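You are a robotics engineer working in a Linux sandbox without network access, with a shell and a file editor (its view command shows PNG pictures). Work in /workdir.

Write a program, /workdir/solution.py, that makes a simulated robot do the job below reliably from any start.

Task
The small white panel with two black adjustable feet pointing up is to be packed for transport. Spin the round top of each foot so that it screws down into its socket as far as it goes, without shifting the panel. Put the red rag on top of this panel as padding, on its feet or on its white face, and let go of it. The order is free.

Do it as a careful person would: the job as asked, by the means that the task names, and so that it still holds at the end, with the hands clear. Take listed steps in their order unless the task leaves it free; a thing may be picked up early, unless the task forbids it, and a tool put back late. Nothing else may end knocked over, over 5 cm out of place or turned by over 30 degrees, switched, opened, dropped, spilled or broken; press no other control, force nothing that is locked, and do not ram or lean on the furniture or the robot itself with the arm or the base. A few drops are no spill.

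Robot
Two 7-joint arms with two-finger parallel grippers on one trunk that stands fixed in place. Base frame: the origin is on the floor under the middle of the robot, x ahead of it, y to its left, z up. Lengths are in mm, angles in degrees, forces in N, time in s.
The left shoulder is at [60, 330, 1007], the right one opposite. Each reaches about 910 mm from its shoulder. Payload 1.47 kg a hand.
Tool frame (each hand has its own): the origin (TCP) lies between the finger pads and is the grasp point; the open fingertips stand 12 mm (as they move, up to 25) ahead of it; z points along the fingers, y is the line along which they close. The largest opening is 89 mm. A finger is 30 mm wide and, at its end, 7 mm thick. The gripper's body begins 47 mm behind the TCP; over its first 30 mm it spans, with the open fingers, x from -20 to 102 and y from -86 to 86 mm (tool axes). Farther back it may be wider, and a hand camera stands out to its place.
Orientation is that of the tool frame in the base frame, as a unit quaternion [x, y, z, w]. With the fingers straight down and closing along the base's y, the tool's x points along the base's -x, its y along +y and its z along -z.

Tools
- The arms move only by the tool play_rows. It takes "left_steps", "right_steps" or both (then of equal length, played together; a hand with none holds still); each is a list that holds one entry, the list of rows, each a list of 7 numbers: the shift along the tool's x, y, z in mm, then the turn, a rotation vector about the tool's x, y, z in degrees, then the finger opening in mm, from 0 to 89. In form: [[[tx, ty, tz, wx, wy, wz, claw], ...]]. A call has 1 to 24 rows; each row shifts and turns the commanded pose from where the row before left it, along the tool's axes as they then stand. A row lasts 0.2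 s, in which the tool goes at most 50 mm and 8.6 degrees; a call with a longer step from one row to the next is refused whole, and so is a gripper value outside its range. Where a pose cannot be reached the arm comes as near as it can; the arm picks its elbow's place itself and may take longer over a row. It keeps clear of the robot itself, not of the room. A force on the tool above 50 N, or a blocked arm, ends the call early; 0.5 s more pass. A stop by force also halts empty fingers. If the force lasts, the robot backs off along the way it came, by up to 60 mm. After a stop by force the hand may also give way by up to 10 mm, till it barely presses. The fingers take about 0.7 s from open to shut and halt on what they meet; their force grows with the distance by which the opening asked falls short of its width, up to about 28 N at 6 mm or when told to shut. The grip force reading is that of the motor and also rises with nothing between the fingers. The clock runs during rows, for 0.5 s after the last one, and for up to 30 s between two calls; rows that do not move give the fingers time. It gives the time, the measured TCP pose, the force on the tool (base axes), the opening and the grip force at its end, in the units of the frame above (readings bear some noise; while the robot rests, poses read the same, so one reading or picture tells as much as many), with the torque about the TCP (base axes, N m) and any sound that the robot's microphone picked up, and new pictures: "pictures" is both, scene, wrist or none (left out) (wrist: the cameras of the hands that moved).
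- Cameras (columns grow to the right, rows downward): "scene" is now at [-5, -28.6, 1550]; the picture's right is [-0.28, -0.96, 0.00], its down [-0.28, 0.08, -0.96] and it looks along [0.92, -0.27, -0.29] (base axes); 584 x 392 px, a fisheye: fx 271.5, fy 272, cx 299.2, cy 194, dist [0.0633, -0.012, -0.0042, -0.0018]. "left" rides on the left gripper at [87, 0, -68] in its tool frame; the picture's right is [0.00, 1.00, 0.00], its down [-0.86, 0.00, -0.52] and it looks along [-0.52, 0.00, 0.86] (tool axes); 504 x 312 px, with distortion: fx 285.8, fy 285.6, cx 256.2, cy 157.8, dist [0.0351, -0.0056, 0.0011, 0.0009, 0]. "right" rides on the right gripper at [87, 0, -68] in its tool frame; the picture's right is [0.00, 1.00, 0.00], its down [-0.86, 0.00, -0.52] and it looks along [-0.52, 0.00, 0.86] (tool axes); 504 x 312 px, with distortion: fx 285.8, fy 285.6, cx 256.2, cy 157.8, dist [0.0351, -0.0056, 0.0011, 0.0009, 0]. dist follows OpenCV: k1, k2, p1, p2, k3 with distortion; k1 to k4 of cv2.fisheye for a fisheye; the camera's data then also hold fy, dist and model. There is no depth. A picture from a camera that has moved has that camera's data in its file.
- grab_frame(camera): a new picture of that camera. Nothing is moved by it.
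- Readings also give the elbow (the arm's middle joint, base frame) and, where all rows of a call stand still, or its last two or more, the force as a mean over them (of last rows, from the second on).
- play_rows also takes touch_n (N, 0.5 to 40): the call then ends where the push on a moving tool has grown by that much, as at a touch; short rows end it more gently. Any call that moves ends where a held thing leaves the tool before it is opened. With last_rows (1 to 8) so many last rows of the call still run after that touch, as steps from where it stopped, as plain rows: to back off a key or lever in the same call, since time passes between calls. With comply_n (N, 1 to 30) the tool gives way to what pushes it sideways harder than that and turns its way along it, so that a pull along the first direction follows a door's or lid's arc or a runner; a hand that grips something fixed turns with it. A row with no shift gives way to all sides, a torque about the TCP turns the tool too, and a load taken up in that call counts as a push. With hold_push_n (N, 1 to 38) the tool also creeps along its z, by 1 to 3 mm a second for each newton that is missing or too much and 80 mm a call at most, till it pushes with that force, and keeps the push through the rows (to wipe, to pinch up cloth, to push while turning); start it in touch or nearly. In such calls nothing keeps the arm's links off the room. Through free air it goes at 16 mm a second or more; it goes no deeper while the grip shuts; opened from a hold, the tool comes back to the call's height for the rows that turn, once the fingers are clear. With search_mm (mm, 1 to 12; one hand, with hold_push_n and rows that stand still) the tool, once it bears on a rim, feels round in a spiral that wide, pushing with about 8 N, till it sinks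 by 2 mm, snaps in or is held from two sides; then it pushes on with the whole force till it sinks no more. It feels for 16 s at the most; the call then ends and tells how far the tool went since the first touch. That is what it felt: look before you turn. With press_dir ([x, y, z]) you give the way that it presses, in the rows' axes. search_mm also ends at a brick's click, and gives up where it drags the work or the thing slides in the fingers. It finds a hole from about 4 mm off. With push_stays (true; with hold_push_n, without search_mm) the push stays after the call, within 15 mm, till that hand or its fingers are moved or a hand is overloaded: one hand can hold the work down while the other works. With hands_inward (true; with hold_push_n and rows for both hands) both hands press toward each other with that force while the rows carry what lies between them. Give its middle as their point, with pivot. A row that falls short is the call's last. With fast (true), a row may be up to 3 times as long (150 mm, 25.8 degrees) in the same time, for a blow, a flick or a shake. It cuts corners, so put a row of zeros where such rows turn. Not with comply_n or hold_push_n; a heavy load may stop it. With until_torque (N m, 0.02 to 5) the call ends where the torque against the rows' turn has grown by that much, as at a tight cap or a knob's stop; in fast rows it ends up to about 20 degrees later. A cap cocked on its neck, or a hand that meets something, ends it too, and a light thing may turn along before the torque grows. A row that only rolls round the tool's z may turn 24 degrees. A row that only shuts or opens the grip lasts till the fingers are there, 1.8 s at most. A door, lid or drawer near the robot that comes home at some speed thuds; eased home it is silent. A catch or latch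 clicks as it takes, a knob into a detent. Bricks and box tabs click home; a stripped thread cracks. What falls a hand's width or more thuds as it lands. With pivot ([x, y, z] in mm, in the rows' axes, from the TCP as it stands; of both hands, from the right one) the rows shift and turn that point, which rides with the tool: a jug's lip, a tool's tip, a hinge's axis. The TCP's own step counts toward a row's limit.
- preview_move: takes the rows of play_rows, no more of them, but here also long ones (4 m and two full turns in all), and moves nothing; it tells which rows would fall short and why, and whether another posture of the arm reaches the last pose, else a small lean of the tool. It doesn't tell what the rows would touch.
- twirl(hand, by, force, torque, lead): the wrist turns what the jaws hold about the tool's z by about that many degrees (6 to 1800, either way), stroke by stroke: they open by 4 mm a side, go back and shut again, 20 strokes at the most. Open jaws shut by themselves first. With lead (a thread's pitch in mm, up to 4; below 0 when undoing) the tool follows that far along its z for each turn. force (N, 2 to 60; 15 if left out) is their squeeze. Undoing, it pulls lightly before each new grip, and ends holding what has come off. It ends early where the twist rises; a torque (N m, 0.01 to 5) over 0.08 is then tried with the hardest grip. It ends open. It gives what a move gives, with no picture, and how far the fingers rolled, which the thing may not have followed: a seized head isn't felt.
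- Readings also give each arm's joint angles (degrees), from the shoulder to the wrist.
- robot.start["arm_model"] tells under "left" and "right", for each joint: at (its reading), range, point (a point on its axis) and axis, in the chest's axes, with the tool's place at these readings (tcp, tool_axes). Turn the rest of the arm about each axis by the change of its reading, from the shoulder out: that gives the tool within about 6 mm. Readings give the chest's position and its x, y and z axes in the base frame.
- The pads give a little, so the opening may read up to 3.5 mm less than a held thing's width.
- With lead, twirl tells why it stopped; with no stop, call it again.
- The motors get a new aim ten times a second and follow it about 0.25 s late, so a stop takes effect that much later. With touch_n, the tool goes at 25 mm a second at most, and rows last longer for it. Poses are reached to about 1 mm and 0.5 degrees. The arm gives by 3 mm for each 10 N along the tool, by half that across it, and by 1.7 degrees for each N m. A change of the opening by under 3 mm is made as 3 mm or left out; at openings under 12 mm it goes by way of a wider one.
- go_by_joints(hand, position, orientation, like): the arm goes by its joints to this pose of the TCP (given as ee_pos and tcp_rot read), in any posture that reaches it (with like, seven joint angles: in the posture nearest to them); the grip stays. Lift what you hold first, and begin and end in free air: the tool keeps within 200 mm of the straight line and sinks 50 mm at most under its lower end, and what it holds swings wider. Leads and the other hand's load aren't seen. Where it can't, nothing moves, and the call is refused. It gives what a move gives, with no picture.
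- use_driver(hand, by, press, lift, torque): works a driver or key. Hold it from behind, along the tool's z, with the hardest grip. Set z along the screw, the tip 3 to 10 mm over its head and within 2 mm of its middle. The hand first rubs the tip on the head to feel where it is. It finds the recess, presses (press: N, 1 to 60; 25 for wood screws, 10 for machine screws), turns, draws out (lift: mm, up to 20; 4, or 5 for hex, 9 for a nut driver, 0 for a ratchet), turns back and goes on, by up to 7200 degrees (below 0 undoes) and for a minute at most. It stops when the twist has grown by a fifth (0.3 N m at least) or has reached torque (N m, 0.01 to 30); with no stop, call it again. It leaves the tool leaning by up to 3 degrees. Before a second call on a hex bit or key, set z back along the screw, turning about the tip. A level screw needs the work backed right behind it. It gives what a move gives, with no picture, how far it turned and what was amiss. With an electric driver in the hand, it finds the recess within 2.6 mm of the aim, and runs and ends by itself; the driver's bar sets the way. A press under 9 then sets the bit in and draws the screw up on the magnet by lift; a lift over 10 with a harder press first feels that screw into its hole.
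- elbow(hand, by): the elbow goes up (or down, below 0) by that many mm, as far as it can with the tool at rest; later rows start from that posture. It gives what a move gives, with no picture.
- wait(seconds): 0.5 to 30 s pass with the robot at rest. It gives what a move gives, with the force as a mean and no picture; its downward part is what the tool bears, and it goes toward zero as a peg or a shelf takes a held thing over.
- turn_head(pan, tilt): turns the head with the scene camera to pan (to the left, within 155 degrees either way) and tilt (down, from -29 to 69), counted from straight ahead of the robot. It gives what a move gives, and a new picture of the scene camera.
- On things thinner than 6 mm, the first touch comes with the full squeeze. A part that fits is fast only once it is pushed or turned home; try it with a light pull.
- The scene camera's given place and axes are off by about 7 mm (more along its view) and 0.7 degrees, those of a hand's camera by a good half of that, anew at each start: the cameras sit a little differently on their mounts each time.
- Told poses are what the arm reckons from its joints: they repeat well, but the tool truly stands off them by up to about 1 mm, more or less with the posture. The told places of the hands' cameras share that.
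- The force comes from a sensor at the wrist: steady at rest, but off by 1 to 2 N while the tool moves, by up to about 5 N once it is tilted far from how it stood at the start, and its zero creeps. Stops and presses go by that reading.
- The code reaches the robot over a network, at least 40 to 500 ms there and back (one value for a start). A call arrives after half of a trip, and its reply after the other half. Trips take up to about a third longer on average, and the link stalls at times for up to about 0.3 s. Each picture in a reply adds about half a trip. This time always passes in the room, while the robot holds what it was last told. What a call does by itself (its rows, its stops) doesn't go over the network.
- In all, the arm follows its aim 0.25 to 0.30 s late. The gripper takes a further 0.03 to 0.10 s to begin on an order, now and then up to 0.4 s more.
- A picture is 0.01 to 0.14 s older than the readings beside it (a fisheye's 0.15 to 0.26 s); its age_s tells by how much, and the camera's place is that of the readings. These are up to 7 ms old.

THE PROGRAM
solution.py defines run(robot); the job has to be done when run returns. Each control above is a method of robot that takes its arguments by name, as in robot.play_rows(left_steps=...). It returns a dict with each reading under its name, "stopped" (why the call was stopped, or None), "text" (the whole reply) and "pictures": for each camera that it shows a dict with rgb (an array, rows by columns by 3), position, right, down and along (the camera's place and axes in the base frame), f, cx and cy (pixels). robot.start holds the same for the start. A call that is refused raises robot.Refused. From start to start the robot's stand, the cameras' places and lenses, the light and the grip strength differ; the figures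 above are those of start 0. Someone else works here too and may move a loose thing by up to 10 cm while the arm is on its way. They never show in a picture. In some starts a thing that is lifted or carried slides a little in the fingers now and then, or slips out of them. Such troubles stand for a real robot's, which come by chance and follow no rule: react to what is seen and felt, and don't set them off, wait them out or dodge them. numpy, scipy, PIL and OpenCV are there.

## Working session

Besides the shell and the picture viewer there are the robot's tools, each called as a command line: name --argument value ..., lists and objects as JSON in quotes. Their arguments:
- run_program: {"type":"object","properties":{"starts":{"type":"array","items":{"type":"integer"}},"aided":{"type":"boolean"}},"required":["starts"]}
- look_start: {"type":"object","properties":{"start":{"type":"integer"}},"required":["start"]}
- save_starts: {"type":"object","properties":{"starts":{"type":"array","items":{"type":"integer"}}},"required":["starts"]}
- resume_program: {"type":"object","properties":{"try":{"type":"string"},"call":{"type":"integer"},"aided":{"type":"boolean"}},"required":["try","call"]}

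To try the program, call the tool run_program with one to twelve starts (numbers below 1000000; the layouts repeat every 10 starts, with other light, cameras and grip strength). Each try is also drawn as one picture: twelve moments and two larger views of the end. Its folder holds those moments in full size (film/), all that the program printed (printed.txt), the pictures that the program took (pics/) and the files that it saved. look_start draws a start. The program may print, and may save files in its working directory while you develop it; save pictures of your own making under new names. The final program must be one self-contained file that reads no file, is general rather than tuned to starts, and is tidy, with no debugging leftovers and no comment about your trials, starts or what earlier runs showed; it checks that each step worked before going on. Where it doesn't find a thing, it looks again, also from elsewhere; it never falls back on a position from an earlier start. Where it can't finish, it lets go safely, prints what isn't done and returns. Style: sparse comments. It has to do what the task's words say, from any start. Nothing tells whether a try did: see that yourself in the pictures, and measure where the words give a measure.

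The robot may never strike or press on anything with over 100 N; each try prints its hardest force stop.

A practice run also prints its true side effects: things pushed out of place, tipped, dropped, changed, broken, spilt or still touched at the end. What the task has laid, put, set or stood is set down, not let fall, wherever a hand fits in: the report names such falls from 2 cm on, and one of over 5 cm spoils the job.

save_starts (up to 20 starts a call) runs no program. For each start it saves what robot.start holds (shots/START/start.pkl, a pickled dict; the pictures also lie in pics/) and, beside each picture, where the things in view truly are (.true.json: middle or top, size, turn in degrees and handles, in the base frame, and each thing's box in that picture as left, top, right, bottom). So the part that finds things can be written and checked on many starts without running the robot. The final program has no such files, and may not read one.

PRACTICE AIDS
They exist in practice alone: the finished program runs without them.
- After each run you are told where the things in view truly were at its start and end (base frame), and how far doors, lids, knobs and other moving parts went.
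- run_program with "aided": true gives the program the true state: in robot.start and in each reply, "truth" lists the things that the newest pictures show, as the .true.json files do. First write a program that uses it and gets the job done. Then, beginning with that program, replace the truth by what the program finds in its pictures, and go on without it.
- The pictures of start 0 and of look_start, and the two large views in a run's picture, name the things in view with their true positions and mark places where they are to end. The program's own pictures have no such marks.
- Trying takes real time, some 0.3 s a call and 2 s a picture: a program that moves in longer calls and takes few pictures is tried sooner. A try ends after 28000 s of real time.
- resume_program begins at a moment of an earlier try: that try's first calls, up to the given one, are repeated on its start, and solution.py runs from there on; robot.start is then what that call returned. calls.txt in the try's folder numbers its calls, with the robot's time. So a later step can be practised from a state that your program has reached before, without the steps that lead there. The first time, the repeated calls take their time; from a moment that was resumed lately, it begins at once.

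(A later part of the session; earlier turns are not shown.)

View /workdir/m_scene.png

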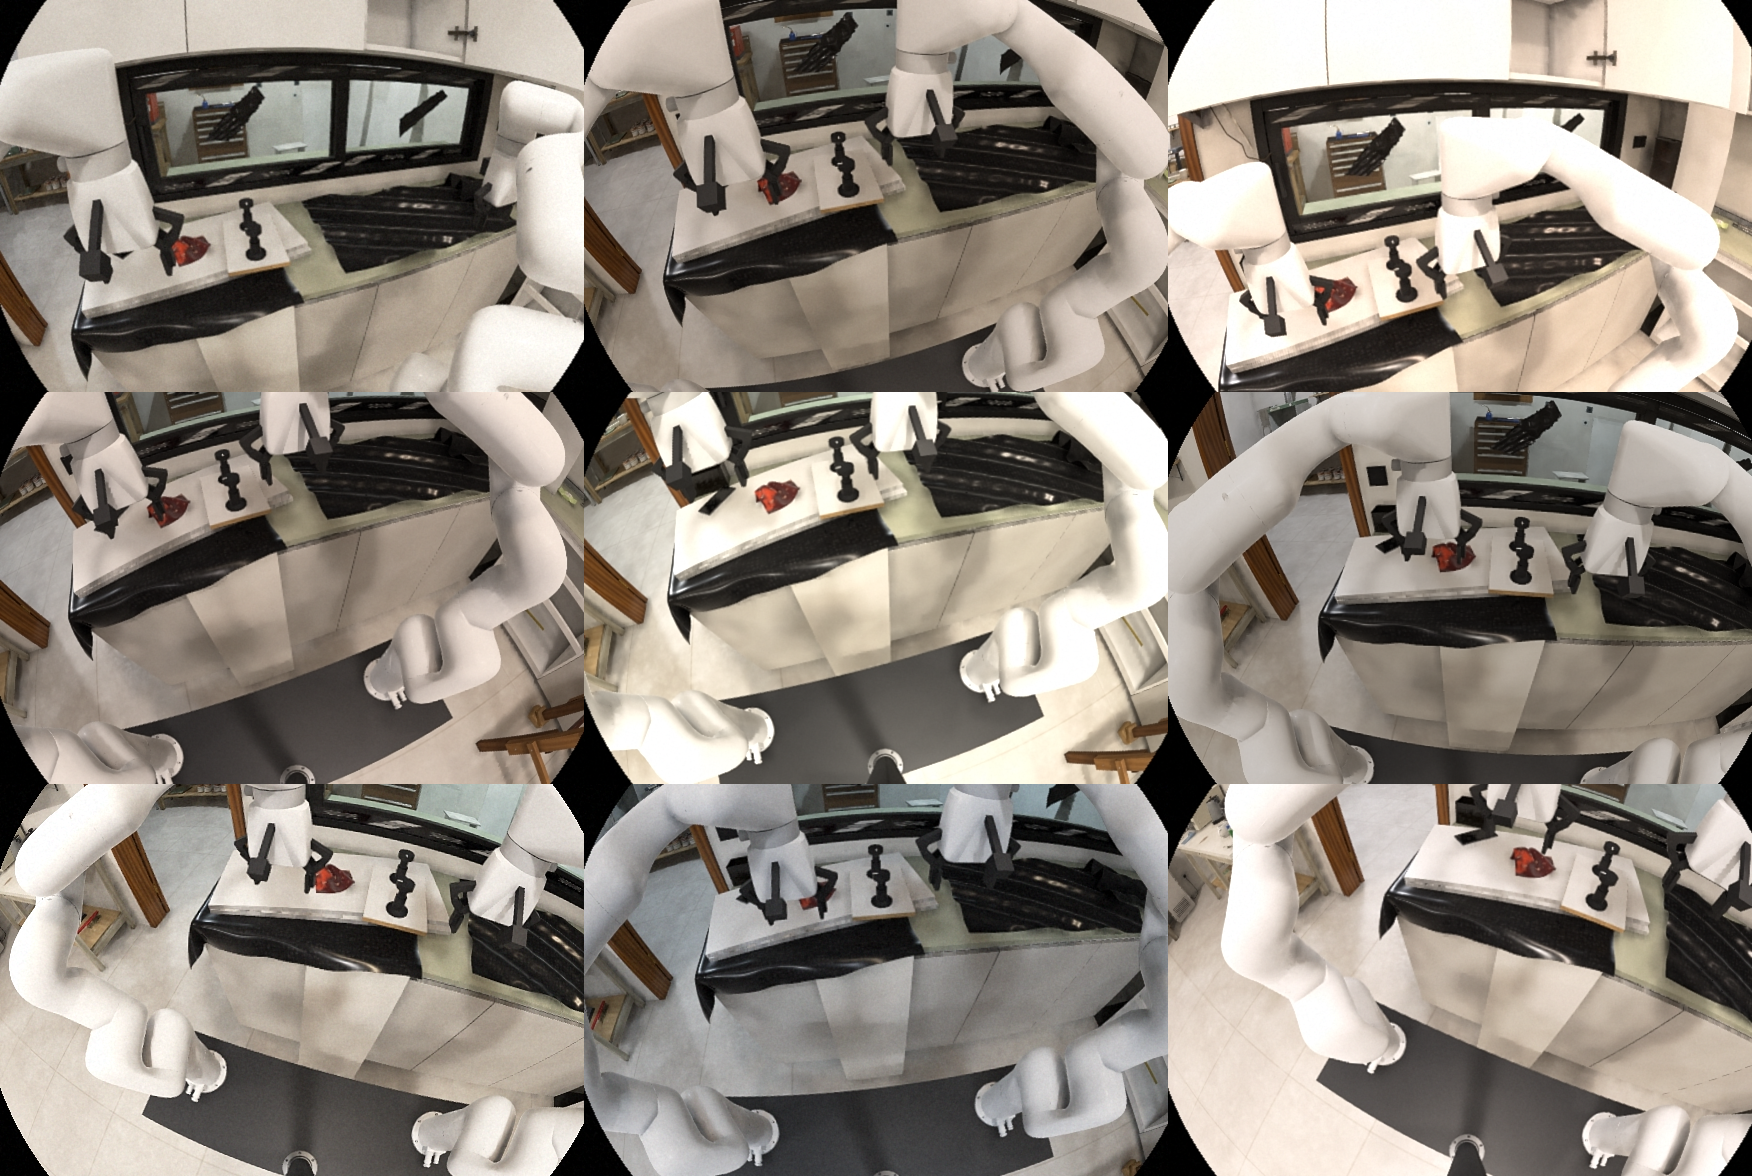

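View /workdir/m_right.png

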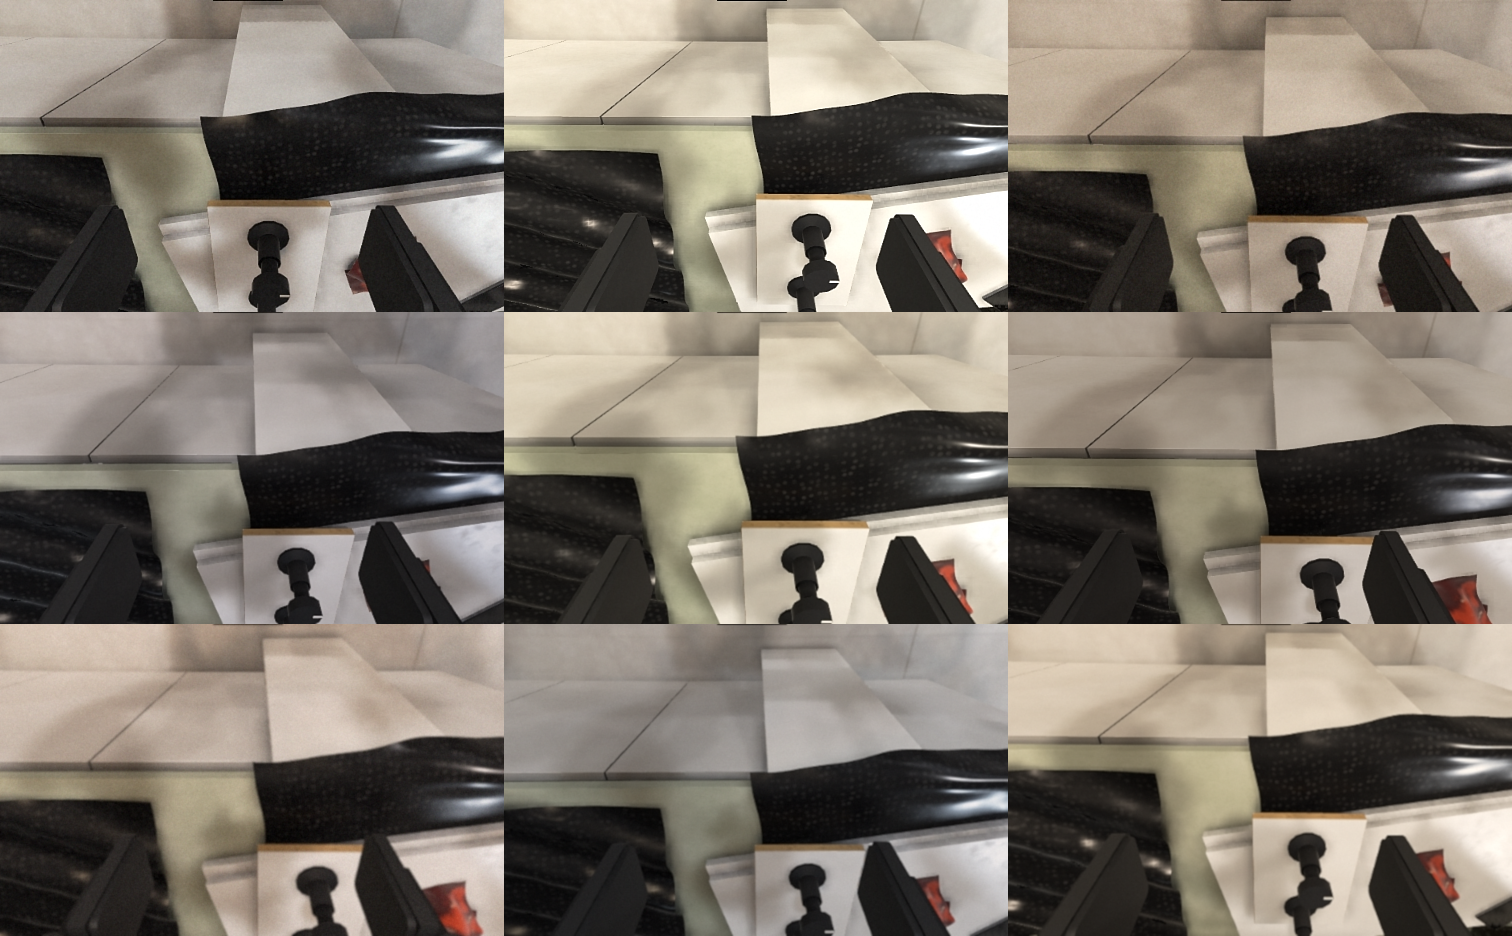

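```bash
mkdir -p /workdir/dev; cd /workdir/dev; cat > kin.py <<'E'
import numpy as np, pickle
from scipy.spatial.transform import Rotation as Rot
from scipy.optimize import least_squares
D=pickle.load(open('/workdir/shots/0/start.pkl','rb'))
CH=np.array([0,0,1007.])
def fk(hand,q,pts=False):
    m=D['arm_model'][hand]
    R=np.eye(3);t=np.zeros(3);P=[]
    for a,p,q0,qq in zip(m['axis'],m['point'],m['at'],q):
        a=np.array(a)/np.linalg.norm(a);p=np.array(p)
        P.append(R@p+t+CH)
        r=Rot.from_rotvec(a*np.radians(qq-q0)).as_matrix()
        t=t+R@(p-r@p);R=R@r
    pos=R@np.array(m['tcp'])+t+CH
    A=R@np.array(m['tool_axes']).T
    return (pos,A,P) if pts else (pos,A)
def aim(yaw,pitch):
    y,p=np.radians([yaw,pitch])
    z=np.array([np.cos(p)*np.cos(y),np.cos(p)*np.sin(y),-np.sin(p)])
    yy=np.array([np.sin(y),-np.cos(y),0])
    return np.column_stack([np.cross(yy,z),yy,z])
def ik(hand,pos,A,q0,w=0.02):
    m=D['arm_model'][hand];lo,hi=np.array(m['range']).T
    def f(q):
        p,B=fk(hand,q)
        return np.r_[p-pos,np.degrees(Rot.from_matrix(B@A.T).as_rotvec())*4,(q-q0)*w]
    r=least_squares(f,np.clip(q0,lo+3,hi-3),bounds=(lo+2,hi-2))
    return r.x,np.linalg.norm(r.fun[:6])
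if __name__=='__main__':
    np.set_printoptions(precision=0,suppress=True,linewidth=150)
    for P in ([865,-90,1040],[695,-90,1040],[645,-140,1040]):
      P=np.array(P,float)
      y0=np.degrees(np.arctan2(P[1]+330,P[0]-60))
      for pitch in (20,30,40,50,60,75,90):
        q=np.array([y0,20,0,100,0,30,0.])
        out=[]
        q,e=ik('right',P,aim(y0,pitch),q)
        qc=q.copy();rng=[]
        for sg in(-1,1):
            q=qc.copy();last=None
            for d in range(0,90,5):
                q,e=ik('right',P,aim(y0+sg*d,pitch),q)
                if e>1:break
                last=(sg*d,q.copy())
            rng.append(last)
        print(P,pitch,round(y0),qc,rng)
E
python3 kin.py
```

```text
[ 865.  -90. 1040.] 20 17 [ 17.  47.  -0.  75.   0. -12.   0.] [(-45, array([ 49.,  78., -79.,  44.,  18.,  40.,  62.])), (45, array([-16.,  78.,  79.,  44., -18.,  40., -62.]))]
[ 865.  -90. 1040.] 30 17 [17. 45. -0. 70. -0.  5.  0.] [(-40, array([ 43.,  65., -52.,  43.,  -1.,  41.,  57.])), (40, array([ -9.,  65.,  52.,  43.,   1.,  41., -57.]))]
[ 865.  -90. 1040.] 40 17 [17. 48. -0. 59. -0. 23.  0.] [(-35, array([ 30.,  67., -31.,  24.,  -6.,  53.,  47.])), (35, array([  4.,  67.,  31.,  24.,   6.,  53., -47.]))]
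[ 865.  -90. 1040.] 50 17 [17. 59. -0. 32. -0. 48.  0.] [(-10, array([20., 64., -7., 23., -2., 53., 13.])), (10, array([ 14.,  64.,   7.,  23.,   2.,  53., -13.]))]
[ 865.  -90. 1040.] 60 17 [17. 63. -0. 23.  0. 60. -0.] [None, None]
[ 865.  -90. 1040.] 75 17 [17. 62. -0. 23.  0. 69.  0.] [None, None]
[ 865.  -90. 1040.] 90 17 [17. 61.  0. 23. -0. 76.  0.] [None, None]
[ 695.  -90. 1040.] 20 21 [ 21.  19.  -0. 122.   0. -30.  -0.] [(-50, array([ 44.,  59.,  -7.,  43., 113., -67., -86.])), (50, array([  -3.,   59.,    7.,   43., -113.,  -66.,   85.]))]
[ 695.  -90. 1040.] 30 21 [ 21.  15.  -0. 119.   0. -13.  -0.] [(-85, array([ 62.,  76., -90.,  42.,  21.,  89.,  78.])), (85, array([-21.,  76.,  90.,  42., -21.,  89., -78.]))]
[ 695.  -90. 1040.] 40 21 [ 21.  13.  -0. 113.  -0.   4.   0.] [(-85, array([ 51.,  59., -44.,  38., -13.,  91.,  89.])), (85, array([-10.,  59.,  44.,  38.,  13.,  91., -89.]))]
[ 695.  -90. 1040.] 50 21 [ 21.  15.  -0. 104.  -0.  21.   0.] [(-85, array([ 42.,  57., -25.,  30., -19.,  96.,  89.])), (85, array([ -0.,  57.,  25.,  30.,  19.,  96., -89.]))]
[ 695.  -90. 1040.] 60 21 [21. 18. -0. 93. -0. 39.  0.] [(-80, array([ 39.,  49., -20.,  41., -15.,  89.,  85.])), (80, array([  2.,  49.,  20.,  41.,  15.,  89., -85.]))]
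[ 695.  -90. 1040.] 75 21 [21. 30. -0. 69. -0. 66.  0.] [(-75, array([ 31.,  51., -15.,  31.,  -3.,  94.,  76.])), (75, array([ 11.,  51.,  15.,  32.,   3.,  94., -76.]))]
[ 695.  -90. 1040.] 90 21 [ 21.  55.  -0.  23.   0. 100.   0.] [None, None]
[ 645. -140. 1040.] 20 18 [ 18.   9.   0. 136.   0. -35.  -0.] [(-65, array([ 40.,  61.,   3.,  41., 107., -85., -80.])), (65, array([  -4.,   61.,   -3.,   41., -107.,  -85.,   80.]))]
[ 645. -140. 1040.] 30 18 [ 18.   4.  -0. 133.   0. -17.  -0.] [(-60, array([ 42.,  53.,  -7.,  48., 124., -76., -87.])), (60, array([  -6.,   53.,    7.,   48., -124.,  -76.,   87.]))]
[ 645. -140. 1040.] 40 18 [ 18.   2.  -0. 127.  -0.   1.   0.] [(-85, array([ 40.,  33.,  -7.,  71., -45.,  89., 107.])), (85, array([  -4.,   33.,    7.,   72.,   45.,   89., -107.]))]
[ 645. -140. 1040.] 50 18 [ 18.   3.   0. 119.  -0.  18.   0.] [(-85, array([ 37.,  31.,  -7.,  70., -36.,  86., 103.])), (85, array([  -1.,   31.,    7.,   70.,   36.,   86., -103.]))]
[ 645. -140. 1040.] 60 18 [ 18.   6.   0. 109.  -0.  35.   0.] [(-85, array([ 36.,  30., -10.,  69., -25.,  84.,  97.])), (85, array([  0.,  30.,  10.,  69.,  25.,  84., -97.]))]
[ 645. -140. 1040.] 75 18 [18. 15.  0. 90. -0. 59.  0.] [(-85, array([ 32.,  29., -12.,  67.,  -9.,  84.,  89.])), (85, array([  4.,  29.,  12.,  67.,   9.,  84., -89.]))]
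[ 645. -140. 1040.] 90 18 [18. 30. -0. 64. -0. 86.  0.] [(-85, array([ 26.,  30., -13.,  64.,   6.,  86.,  82.])), (85, array([ 10.,  30.,  13.,  64.,  -6.,  86., -82.]))]
```

```bash
cd /workdir/dev; cat > cam.py <<'E'
import numpy as np, cv2
def Kof(p): return np.array([[p['f'],0,p['cx']],[0,p.get('fy',p['f']),p['cy']],[0,0,1.]])
def axes(p): return np.array([p['right'],p['down'],p['along']],float)
def rays(p,px):
    px=np.asarray(px,float).reshape(-1,1,2);d=np.array(p['dist'],float)
    n=(cv2.fisheye.undistortPoints(px,Kof(p),d) if p['model']=='fisheye' else cv2.undistortPoints(px,Kof(p),d)).reshape(-1,2)
    v=np.c_[n,np.ones(len(n))]@axes(p)
    return v/np.linalg.norm(v,axis=1)[:,None]
def proj(p,P):
    c=(np.asarray(P,float).reshape(-1,3)-p['position'])@axes(p).T;d=np.array(p['dist'],float)
    if p['model']=='fisheye': u=cv2.fisheye.projectPoints(c.reshape(-1,1,3),np.zeros(3),np.zeros(3),Kof(p),d)[0]
    else: u=cv2.projectPoints(c,np.zeros(3),np.zeros(3),Kof(p),d)[0]
    return u.reshape(-1,2)
def onz(p,px,z):
    v=rays(p,px);o=np.array(p['position'],float)
    return o+v*((z-o[2])/v[:,2])[:,None]
def tri(os,vs):
    A=np.zeros((3,3));b=np.zeros(3)
    for o,v in zip(os,vs):
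        M=np.eye(3)-np.outer(v,v);A+=M;b+=M@o
    return np.linalg.solve(A,b)
E
python3 -c "
from cam import *
import pickle
L=lambda s:pickle.load(open(f'/workdir/shots/{s}/start.pkl','rb'))['pictures']['scene']
a,b,c=L(0),L(1),L(3)
print(a['position'],b['position'],c['position'])
print(rays(a,[217,103]),rays(b,[188,52]),rays(c,[161,86]))
print(tri([a['position'],b['position']-[50,50,0],c['position']],[rays(a,[217,103])[0],rays(b,[188,52])[0],rays(c,[161,86])[0]]))
"
cd /workdir; cat > solution.py <<'E'
import numpy as np
from scipy.spatial.transform import Rotation as Rot

def aim(yaw,pitch):
    y,p=np.radians([yaw,pitch])
    z=np.array([np.cos(p)*np.cos(y),np.cos(p)*np.sin(y),-np.sin(p)])
    yy=np.array([np.sin(y),-np.cos(y),0])
    return np.column_stack([np.cross(yy,z),yy,z])

class B:
    def __init__(s,robot):
        s.r=robot; s.now=robot.start
    def pose(s,h):
        return np.array(s.now[h+'_ee_pos']),Rot.from_quat(s.now[h+'_tcp_rot']).as_matrix()
    def move(s,h,P,A,claw=89,step=35,turn=7,**kw):
        p,a=s.pose(h)
        rv=Rot.from_matrix(a.T@A).as_rotvec()
        n=max(1,int(np.ceil(max(np.linalg.norm(P-p)/step,np.degrees(np.linalg.norm(rv))/turn))))
        rows=[]
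        for i in range(n):
            ai=a@Rot.from_rotvec(rv*i/n).as_matrix()
            rows.append([*map(float,ai.T@(P-p)/n),*map(float,np.degrees(rv)/n),claw])
        for i in range(0,n,24):
            s.now=s.r.play_rows(**{h+'_steps':[rows[i:i+24]]},**kw)
        p,a=s.pose(h)
        print(h,np.round(P),'err',np.round(p-P,1),np.round(np.degrees(Rot.from_matrix(a@A.T).as_rotvec()),1),s.now[h+'_joint angles'],s.now[h+'_elbow'],s.now['stopped'])
    def joints(s,h,P,A,like):
        s.now=s.r.go_by_joints(hand=h,position=[float(v) for v in P],orientation=[float(v) for v in Rot.from_matrix(A).as_quat()],like=like)
        print(s.now['text'])

def run(robot):
    b=B(robot)
    T={t['name']:t for t in robot.start['truth']}
    print(T)
    F=np.array(T['left adjustable foot']['centre']);G=np.array(T['right adjustable foot']['centre'])
    b.joints('right',np.array([480,-300,1150.]),aim(5,45),[5,-20,0,130,0,20,0])
    b.joints('left',np.array([480,300,1150.]),aim(-5,45),[5,-20,0,130,0,20,0])
    r=robot.turn_head(pan=0,tilt=35);print(r['text']);print(r.keys())
    r=robot.grab_frame(camera='right');print(r['text']);print(r.keys())
    r=robot.grab_frame(camera='left')
    for yaw,pitch,d,X in [(18,40,120,F),(18,40,60,F),(50,40,80,F),(50,10,120,F+[0,0,10]),(40,35,80,G+[0,0,40]),(18,35,80,G+[0,0,10]),(-10,35,80,G+[0,0,10])]:
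        A=aim(yaw,pitch)
        b.move('right',X-A[:,2]*d,A,pictures='wrist')
    print(b.now['text'])
    b.move('right',np.array([560,-250,1150.]),aim(10,40))
    Rg=np.array(T['red rag']['centre'])
    for yaw,pitch,d in [(-15,55,200),(-15,55,120),(-40,45,150)]:
        A=aim(yaw,pitch)
        b.move('left',Rg-A[:,2]*d,A,pictures='wrist')
    r=robot.turn_head(pan=0,tilt=0)
E
```

```text
[  -5.   -28.6 1550. ] [  -8.4  -30.3 1531.1] [ -10.9  -42.  1540.9]
[[0.99918817 0.00720271 0.03963738]] [[0.99654633 0.06900785 0.04618788]] [[0.99819397 0.05195212 0.03016263]]
[ 652.56091372  -20.78928367 1567.03170703]
```

run_program --starts '[1]' --aided true

```text
start 1: the program ran to its end; ended at 35 s after 17 calls; force stops 0; side effects: none; picture: runs/002_start1/film.png
truly, at the start (base frame, mm): left adjustable foot middle [695.0, -90.0, 1040.0], turned to 180.0 degrees (shut 0.0, open 720.0); right adjustable foot middle [865.0, -90.0, 1043.0], turned to 270.0 degrees (shut 0.0, open 720.0); red rag middle [804.0, 151.0, 943.0], its own corners [[809.0, 176.0, 926.0], [841.0, 113.0, 928.0], [882.0, 92.0, 926.0], [711.0, 174.0, 927.0]], 30% lying open; upturned base panel middle [780.0, -90.0, 963.0], turned 0.0 degrees
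truly, at the end (base frame, mm): left adjustable foot middle [695.0, -90.0, 1040.0], turned to 180.0 degrees (shut 0.0, open 720.0); right adjustable foot middle [865.0, -90.0, 1043.0], turned to 270.0 degrees (shut 0.0, open 720.0); red rag middle [804.0, 151.0, 943.0], its own corners [[809.0, 176.0, 926.0], [841.0, 113.0, 928.0], [882.0, 92.0, 926.0], [711.0, 174.0, 927.0]], 30% lying open; upturned base panel middle [780.0, -90.0, 963.0], turned 0.0 degrees; white door leaf middle [815.0, 143.0, 917.0], turned -78.0 degrees; black bubble wrap middle [722.0, 256.0, 867.0], its own corners [[425.0, 557.0, 725.0], [500.0, -198.0, 882.0], [1055.0, -130.0, 888.0], [924.0, 563.0, 700.0]], 84% lying open; white door leaf middle [802.0, 133.0, 899.0], turned -79.0 degrees; mobile phone middle [875.0, 380.0, 930.0], turned -128.0 degrees; left leg thread middle [695.0, -90.0, 1003.0], slid to 5.0 (shut 0.0, open 20.0); right leg thread middle [865.0, -90.0, 1005.0], slid to 7.5 (shut 0.0, open 20.0); open bag of cap nuts middle [1048.0, 450.0, 930.0]
truly, parts that move: left adjustable foot turns from 0 (shut) to 720 (open) degrees: 180 at the start, 180 to 180 on the way, 180 at the end; right adjustable foot turns from 0 (shut) to 720 (open) degrees: 270 at the start, 270 to 270 on the way, 270 at the end; left leg thread slides from 0 (shut) to 20 (open) mm: 5 at the start, 5 to 5 on the way, 5 at the end; right leg thread slides from 0 (shut) to 20 (open) mm: 7.5 at the start, 7.5 to 7.5 on the way, 7.5 at the end; end sliding window slides from 0 (shut) to 780 (open) mm: 0 at the start, 0 to 0 on the way, 0 at the end
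er_force', 'right_joint angles', 'right_elbow', 'chest position', 'chest axes', 'head pan, tilt', 'truth', 'pictures'])
taken
dict_keys(['stopped', 'text', 'taken', 'truth', 'pictures'])
right [ 608. -118. 1117.] err [ 0.1  0.7 -0.1] [0.1 0.  0.1] [9.4, -8.6, 11.4, 125.4, -3.8, 13.1, 6.9] [64.8, -318.9, 1303.9] None
right [ 651. -104. 1079.] err [-0.5 -0.3  1. ] [ 0.  -0.3  0. ] [7.6, 2.3, 12.5, 120.0, -13.9, 7.8, 14.7] [120.8, -309.9, 1297.9] None
right [ 656. -137. 1091.] err [-0.2  0.  -0.4] [-0.2 -0.  -0.3] [-4.0, 3.9, 16.5, 109.3, 51.0, 35.2, -72.4] [131.1, -319.9, 1296.0] None
right [ 619. -181. 1071.] err [ 0.3 -0.8 -0.1] [ 0.3 -0.1 -0. ] [-10.5, -2.1, 11.4, 128.7, 108.8, 52.0, -129.2] [102.0, -327.0, 1302.0] None
right [ 815. -132. 1129.] err [ 0.8  1.8 -1.5] [-0.1  0.3  0.3] [8.5, 32.3, 3.1, 69.2, 41.1, 35.4, -54.7] [258.0, -297.1, 1227.0] None
right [ 803. -110. 1099.] err [-0.4 -0.2  0.4] [-0.1 -0.  -0.1] [30.5, 28.9, -16.5, 84.2, 26.1, 13.8, -20.1] [228.0, -248.0, 1238.9] None
right [ 800.  -79. 1099.] err [ 0.1 -0.7 -0.5] [ 0.1 -0.3 -0. ] [59.4, 45.9, -56.6, 73.9, 11.0, 27.5, 32.6] [215.0, -154.1, 1190.0] None
time: 23.7
left_ee_pos: [480.0, 300.0, 1150.1]
left_tcp_rot: [0.922, -0.04, 0.384, 0.015]
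left_contact_force: [-0.3, 0.2, 0.1]
left_wrist_torque: [0.0, -0.02, 0.01]
left_gripper_width: 88.8
left_gripper_force: 0.1
left_joint angles: [4.2, -42.4, -0.2, 143.3, 0.9, 33.8, -1.7]
left_elbow: [-97.9, 342.0, 1259.1]
right_ee_pos: [800.6, -79.3, 1098.4]
right_tcp_rot: [0.883, -0.078, 0.462, 0.039]
right_contact_force: [-0.4, -0.2, -0.3]
right_wrist_torque: [0.02, -0.07, 0.03]
right_gripper_width: 88.8
right_gripper_force: 0.0
right_joint angles: [59.4, 45.9, -56.6, 73.9, 11.0, 27.5, 32.6]
right_elbow: [215.0, -154.1, 1190.0]
right joints allow a turn about the tool's z of: [160.0, -240.0]
chest position: [0.0, -0.1, 1006.9]
chest axes: [[1.0, 0.0, 0.0], [0.0, 1.0, 0.0], [0.0, 0.0, 1.0]]
head pan, tilt: [-0.1, 35.1]
right [ 560. -250. 1150.] err [ 0.2 -0.8 -0.1] [-0.   0.3  0. ] [154.3, 29.8, -149.1, 133.2, 37.8, 26.3, -28.5] [-24.1, -258.9, 1283.9] None
left [ 693.  181. 1107.] err [-0.3 -0.2 -0.1] [-0.2  0.2 -0.1] [8.7, 8.7, 4.6, 97.8, 1.0, 38.6, -2.6] [154.9, 311.1, 1288.8] None
left [ 738.  169. 1041.] err [-0.   0.3  0.9] [-0.2  0.2 -0.1] [9.3, 19.6, 4.4, 93.7, -0.2, 31.9, -1.9] [204.9, 301.8, 1265.0] None
left [ 723.  219. 1049.] err [-0.2 -1.1 -0.6] [ 0.1 -0.3  0.3] [-16.2, 15.7, 24.0, 101.6, 36.6, 30.2, -61.4] [186.1, 344.0, 1276.1] None
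```

```bash
cd /workdir; ls runs/002_start1 runs/002_start1/*/; cat runs/002_start1/calls.txt; head -c 5000 runs/002_start1/printed.txt
```

```text
runs/002_start1:
calls.txt
film
film.png
pics
printed.txt
solution.py

runs/002_start1/film/:
00_0s.png
01_7s.png
02_7s.png
03_8s.png
04_15s.png
05_15s.png
06_21s.png
07_21s.png
08_29s.png
09_35s.png
10_35s.png
11_35s.png

runs/002_start1/pics/:
000_left.json
000_left.png
000_right.json
000_right.png
000_scene.json
000_scene.png
004_scene.json
004_scene.png
005_right.json
005_right.png
006_left.json
006_left.png
007_right.json
007_right.png
008_right.json
008_right.png
009_right.json
009_right.png
011_right.json
011_right.png
012_right.json
012_right.png
013_right.json
013_right.png
015_right.json
015_right.png
017_left.json
017_left.png
019_left.json
019_left.png
020_left.json
020_left.png
021_scene.json
021_scene.png
1 3.4 s go_by_joints
2 6.9 s go_by_joints
3 8.3 s turn_head
4 8.4 s grab_frame
5 8.6 s grab_frame
6 10.7 s play_rows
7 12.6 s play_rows
8 15.2 s play_rows
9 16.9 s play_rows
10 19.1 s play_rows
11 21.4 s play_rows
12 23.7 s play_rows
13 26.2 s play_rows
14 29.3 s play_rows
15 30.8 s play_rows
16 33.1 s play_rows
17 34.7 s turn_head
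{'left adjustable foot': {'name': 'left adjustable foot', 'centre': [695.0, -90.0, 1040.0], 'handles': [[695.0, -90.0, 1043.0]], 'moves': 'turns', 'axis': [0.0, 0.0, 1.0], 'pivot': [695.0, -90.0, 1040.0], 'now': 180.0, 'shut_open': [0.0, 720.0]}, 'right adjustable foot': {'name': 'right adjustable foot', 'centre': [865.0, -90.0, 1043.0], 'handles': [[865.0, -90.0, 1046.0]], 'moves': 'turns', 'axis': [0.0, 0.0, 1.0], 'pivot': [865.0, -90.0, 1043.0], 'now': 270.0, 'shut_open': [0.0, 720.0]}, 'red rag': {'name': 'red rag', 'centre': [804.0, 151.0, 943.0], 'corners': [[882.0, 92.0, 926.0], [832.0, 219.0, 944.0], [711.0, 174.0, 927.0], [770.0, 68.0, 944.0]], 'top_z': 981.0, 'own_corners': [[809.0, 176.0, 926.0], [841.0, 113.0, 928.0], [882.0, 92.0, 926.0], [711.0, 174.0, 927.0]], 'lies_open': 0.3}, 'upturned base panel': {'name': 'upturned base panel', 'centre': [780.0, -90.0, 963.0], 'size': [300.0, 200.0, 75.0], 'yaw': 0.0, 'tilt': 0, 'foot_top_z': [925.0, 1000.0]}}
time: 3.4
left_ee_pos: [296.0, 122.9, 1286.2]
left_tcp_rot: [0.0, 1.0, 0.0, 0.0]
left_contact_force: [0.0, -0.1, 0.1]
left_wrist_torque: [0.01, 0.0, 0.0]
left_gripper_width: 88.8
left_gripper_force: 0.0
left_joint angles: [40.8, -15.5, 0.3, 77.4, 0.1, 118.1, -138.8]
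left_elbow: [39.1, 347.9, 1303.0]
right_ee_pos: [480.4, -300.4, 1150.1]
right_tcp_rot: [0.923, 0.04, 0.382, -0.017]
right_contact_force: [-0.2, 0.1, 0.0]
right_wrist_torque: [0.0, -0.03, -0.01]
right_gripper_width: 88.8
right_gripper_force: 0.0
right_joint angles: [5.8, -42.2, -1.6, 143.0, -0.8, 34.2, -0.4]
right_elbow: [-96.9, -347.0, 1258.9]
chest position: [0.0, -0.1, 1006.9]
chest axes: [[1.0, 0.0, 0.0], [0.0, 1.0, 0.0], [0.0, 0.0, 1.0]]
head pan, tilt: [-17.9, 27.9]
time: 6.9
left_ee_pos: [480.2, 299.7, 1149.2]
left_tcp_rot: [0.922, -0.04, 0.385, 0.016]
left_contact_force: [-0.3, 0.4, -0.1]
left_wrist_torque: [-0.02, -0.04, -0.01]
left_gripper_width: 88.8
left_gripper_force: 0.1
left_joint angles: [4.2, -42.3, -0.2, 143.4, 0.9, 33.7, -1.6]
left_elbow: [-97.9, 342.0, 1259.1]
right_ee_pos: [480.4, -300.5, 1150.2]
right_tcp_rot: [0.923, 0.04, 0.381, -0.017]
right_contact_force: [-0.1, 0.0, 0.5]
right_wrist_torque: [0.0, 0.03, 0.01]
right_gripper_width: 88.8
right_gripper_force: 0.1
right_joint angles: [5.7, -42.2, -1.6, 143.0, -0.8, 34.2, -0.4]
right_elbow: [-96.9, -347.0, 1258.9]
chest position: [0.0, -0.1, 1006.9]
chest axes: [[1.0, 0.0, 0.0], [0.0, 1.0, 0.0], [0.0, 0.0, 1.0]]
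head pan, tilt: [-17.9, 27.9]
time: 8.3
left_ee_pos: [480.2, 299.7, 1149.4]
left_tcp_rot: [0.922, -0.04, 0.384, 0.015]
left_contact_force: [-0.4, 0.2, 0.0]
left_wrist_torque: [0.0, -0.03, 0.01]
left_gripper_width: 88.8
left_gripper_force: 0.1
left_joint angles: [4.2, -42.3, -0.2, 143.3, 0.9, 33.7, -1.7]
left_elbow: [-97.9, 342.0, 1259.1]
right_ee_pos: [480.3, -300.5, 1150.2]
right_tcp_rot: [0.923, 0.04, 0.381, -0.017]
right_contact_force: [-0.2, 0.0, 0.2]
right_wrist_torque: [0.01, 0.0, 0.01]
right_gripper_width: 88.8
right_gripper_force: 0.2
right_joint angles: [5.7, -42.2, -1.6, 143.0, -0.8, 34.2, -0.4]
right_elbow: [-96.9, -347.0, 1258.9]
chest position: [0.0, -0.1, 1006.9]
chest axes: [[1.0, 0.0, 0.0], [0.0, 1.0, 0.0], [0.0, 0.0, 1.0]]
head pan, tilt: [-0.1, 35.1]
dict_keys(['stopped', 'text', 'time', 'left_ee_pos', 'left_tcp_rot', 'left_contact_force', 'left_wrist_torque', 'left_gripper_width', 'left_gripper_force', 'left_joint angles', 'left_elbow', 'right_ee_pos', 'right_tcp_rot', 'right_contact_force', 'right_wrist_torque', 'right_gripper_width', 'right_gripper_force', 'right_joint angles', 'right_elbow', 'chest position', 'chest axes', 'head pan, tilt', 'truth', 'pictures'])
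taken
dict_keys(['stopped', 'text', 'taken', 'truth', 'pictures'])
right [ 608. -118. 1117.] err [ 0.1  0.7 -0.1] [0.1 0.  0.1] [9.4, -8.6, 11.4, 125.4, -3.8, 13.1, 6.9] [64.8, -318.9, 1303.9] None
right [ 651. -104. 1079.] err [-0.5 -0.3  1. ] [ 0.  -0.3  0. ] [7.6, 2.3, 12.5, 120.0, -13.9, 7.8, 14.7] [120.8, -309.9, 1297.9] None
right [ 656. -137. 1091.] err [-0.2  0.  -0.4] [-0.2 -0.  -0.3] [-4.0, 3.9, 16.5, 109.3, 51.0, 35.2, -72.4] [131.1, -319.9, 1296.0] None
right [ 619. -181. 1071.] err [ 0.3 -0.8 -0.1] [ 0.3 -0.1 -0. ] [-10.5, -2.1, 11.4, 128.7, 108.8, 52.0, -129.2] [102.0, -327.0, 1302.0] None
right [ 815. -132. 1129.] err [ 0.8  1.8 -1.5] [-0.1  0.3  0.3] [8.5, 32.3, 3.1, 69.2, 41.1, 35.4, -54.7] [258.0, -297.1, 1227.0] None
right [ 803. -110. 1099.] err [-0.4 -0.2  0.4] [-0.1 -0.  -0.1] [30.5, 28.9, -16.5, 84.2, 26.1, 13.8, -20.1] [228.0, -248.0, 1238.9] None
right [ 800.  -79. 1099.] err [ 0.1 -0.7 -0.5] [ 0.1 -0.3 -0. ] [59.4, 45.9, -56.6, 73.9, 11.0, 27.5, 32.6] [215.0, -154.1, 1190.0] None
time: 23.7
left_ee_pos: [480.0, 300.0, 1150.1]
left_tcp_rot: [0.922, -0.04, 0.384, 0.015]
left_contact_force: [-0.3, 0.2, 0.1]
left_wrist_torque: [0.0, -0.02, 0.01]
left_gripper_width: 88.8
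left_gripper_force: 0.1
left_joint angles: [4.2, -42.4, -0.2, 143.3, 0.9, 33.8, -1.7]
left_elbow: [-97.9, 342.0, 1259.1]
right_ee_pos: [800.6
```

View /workdir/runs/002_start1/film.png

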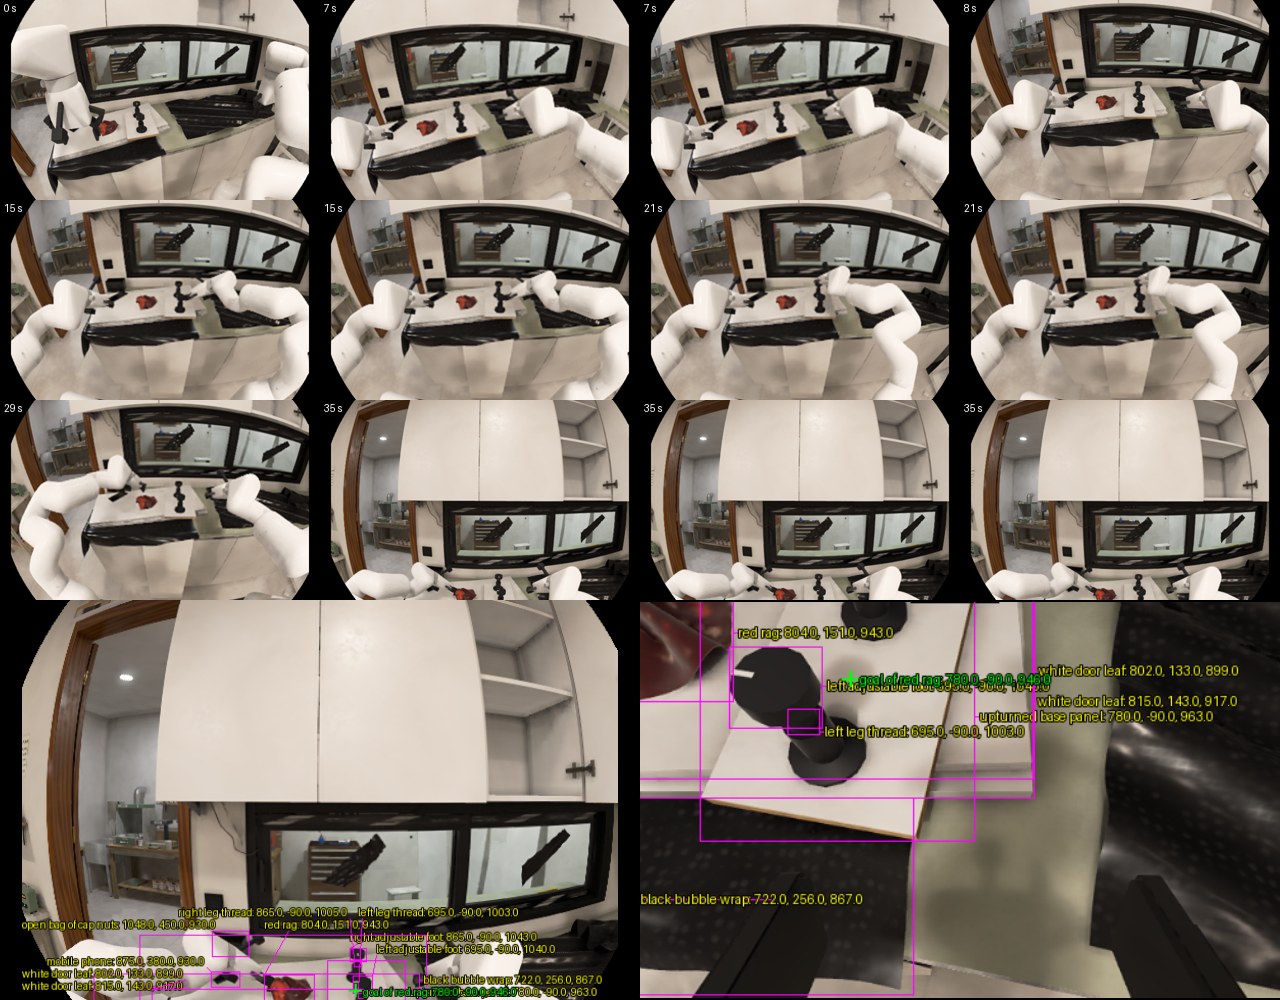

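```bash
cd /workdir; cat > dev/mont.py <<'E'
import sys
from PIL import Image, ImageDraw
out=sys.argv[1];cols=int(sys.argv[2]);sc=float(sys.argv[3]);fs=sys.argv[4:]
ims=[Image.open(f).convert('RGB') for f in fs]
W=int(max(i.size[0] for i in ims)*sc);H=int(max(i.size[1] for i in ims)*sc)
o=Image.new('RGB',(W*cols,H*((len(ims)+cols-1)//cols)))
for i,(m,f) in enumerate(zip(ims,fs)):
    m=m.resize((int(m.size[0]*sc),int(m.size[1]*sc)),Image.LANCZOS)
    ImageDraw.Draw(m).text((3,3),'/'.join(f.split('/')[-3:]).replace('/pics',''),fill=(0,255,0))
    o.paste(m,((i%cols)*W,(i//cols)*H))
o.save(out)
E
cd runs/002_start1/pics; python3 /workdir/dev/mont.py /workdir/m.png 3 1.1 005_right.png 007_right.png 008_right.png 009_right.png 011_right.png 012_right.png 013_right.png 015_right.png 006_left.png 017_left.png 019_left.png 020_left.png; python3 /workdir/dev/mont.py /workdir/m2.png 1 2 004_scene.png
```

```text
(no output)
```

View /workdir/m.png

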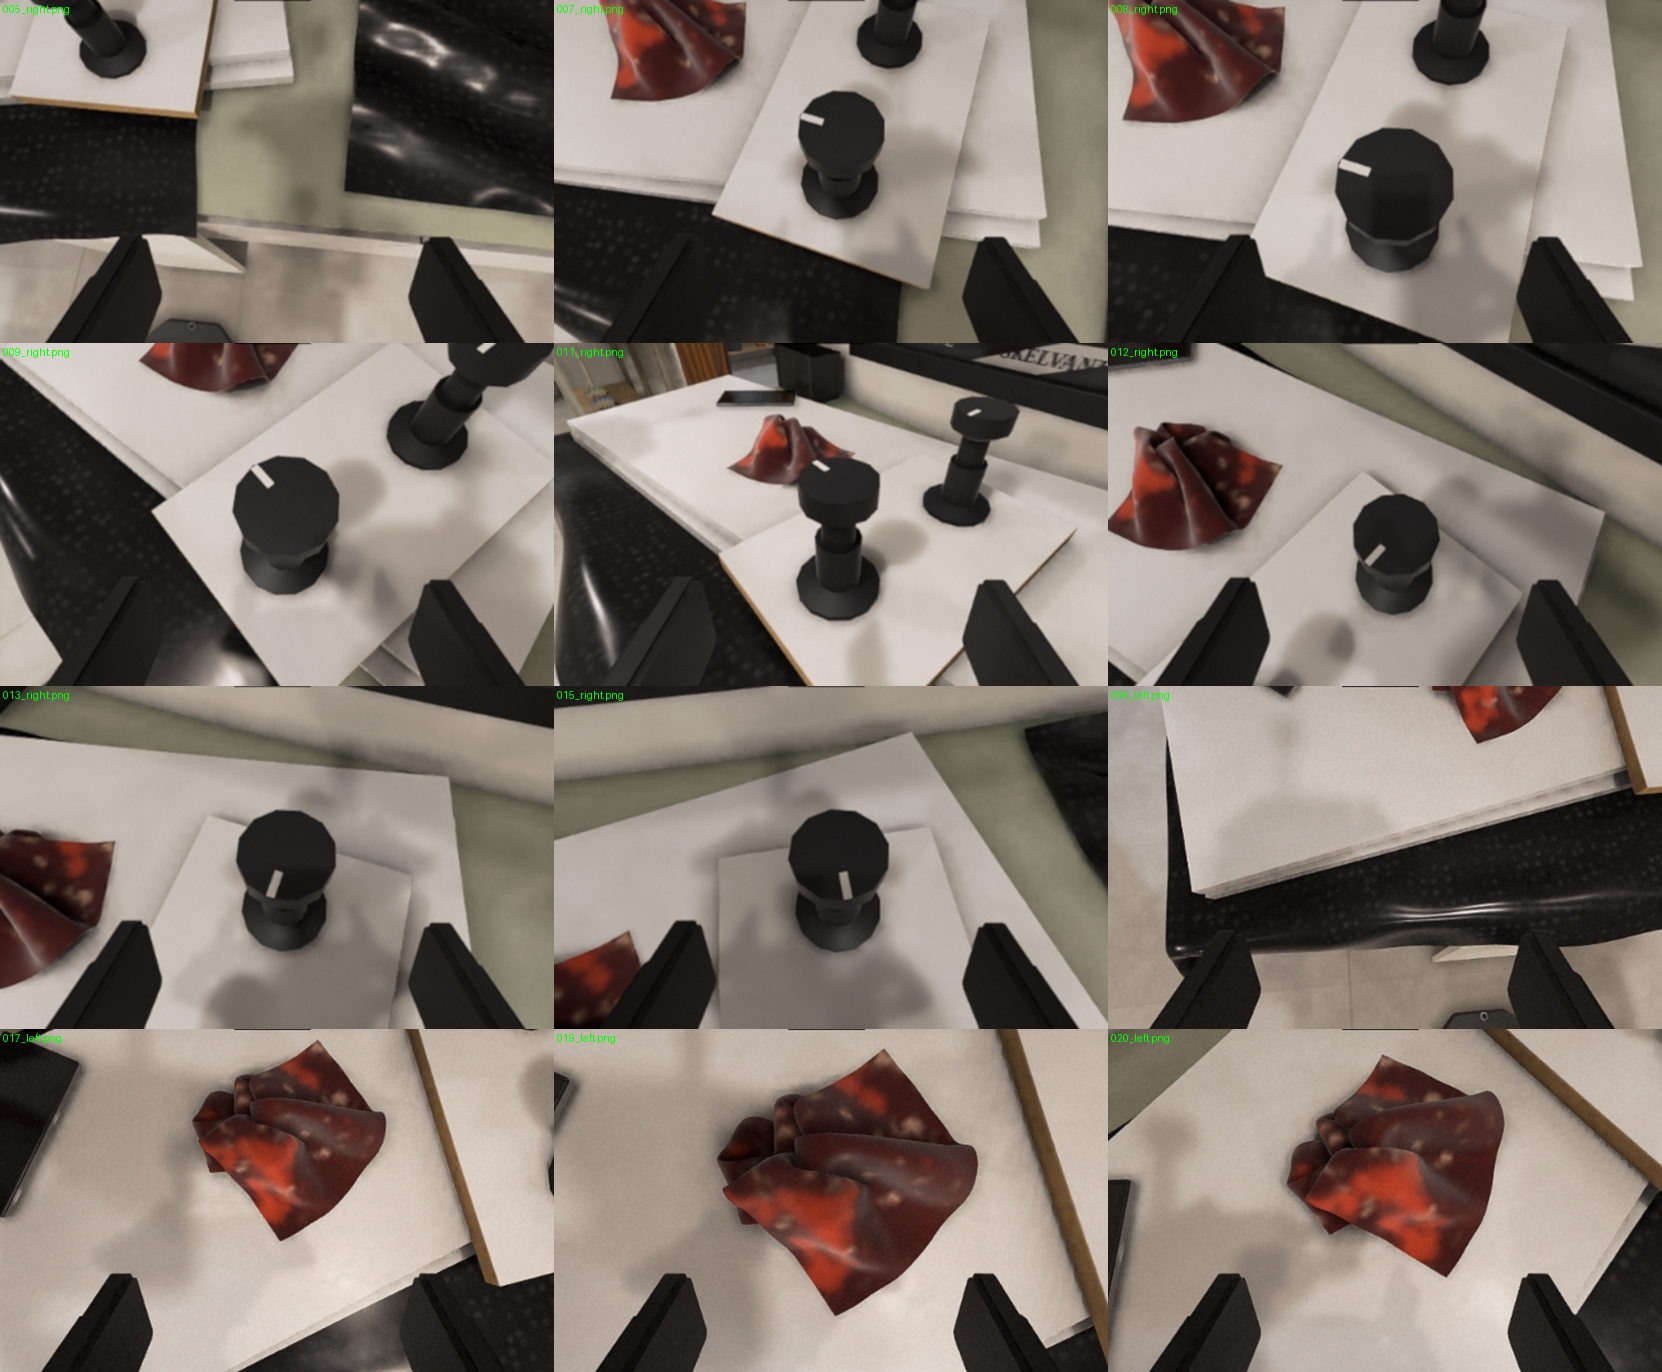

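View /workdir/m2.png

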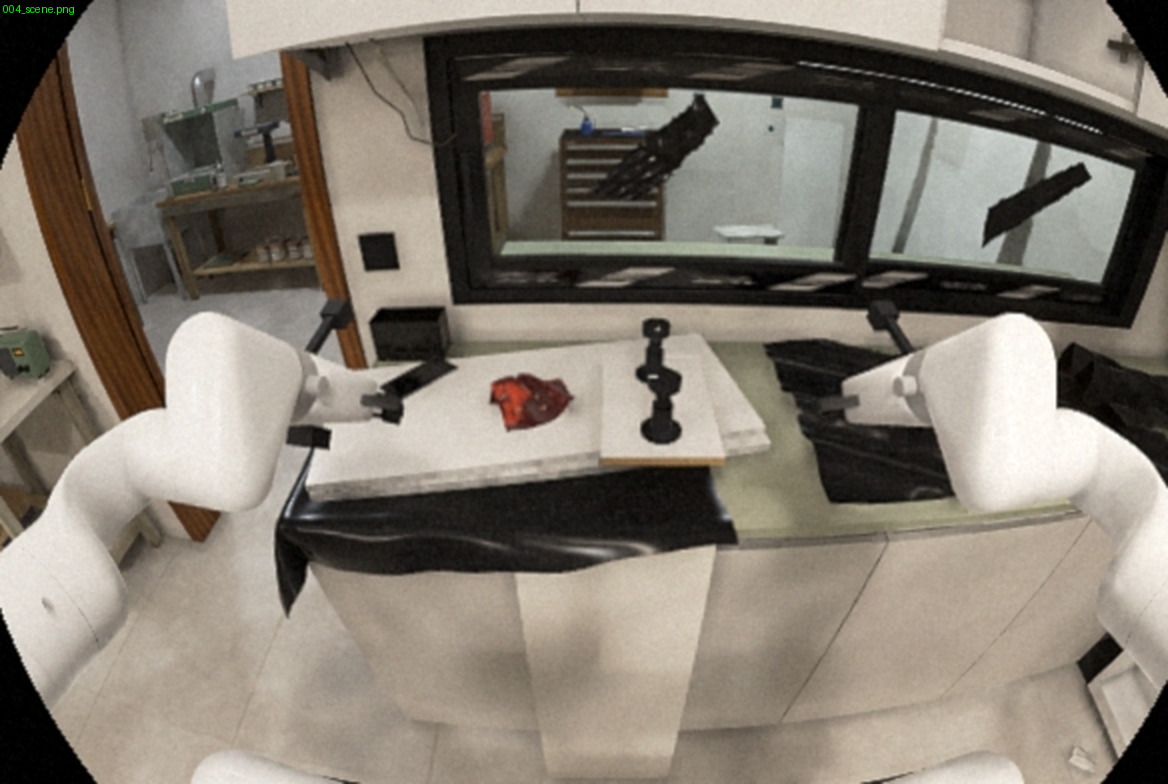

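```bash
cd /workdir; python3 -c "
from PIL import Image
import numpy as np
def g(f,box,s):
    m=np.array(Image.open(f).convert('RGB').crop(box)).astype(float)/255
    m=(m**0.5*255).astype('uint8')
    i=Image.fromarray(m);return i.resize((i.size[0]*s,i.size[1]*s),Image.BICUBIC)
a=g('runs/002_start1/pics/011_right.png',(190,30,440,270),4)
b=g('runs/002_start1/pics/008_right.png',(180,90,340,270),4)
o=Image.new('RGB',(1640,960));o.paste(a,(0,0));o.paste(b,(1000,0));o.save('m.png')
"; cat runs/002_start1/pics/011_right.json
```

```text
{"position": [585.4, -221.2, 1167.6], "right": [0.7654, -0.6436, -0.0019], "down": [-0.422, -0.4996, -0.7565], "along": [0.4859, 0.5798, -0.654], "f": 285.8, "cx": 256.2, "cy": 157.8, "fy": 285.6, "dist": [0.0351, -0.0056, 0.0011, 0.0009, 0], "model": "radial", "age_s": 0.019}
```

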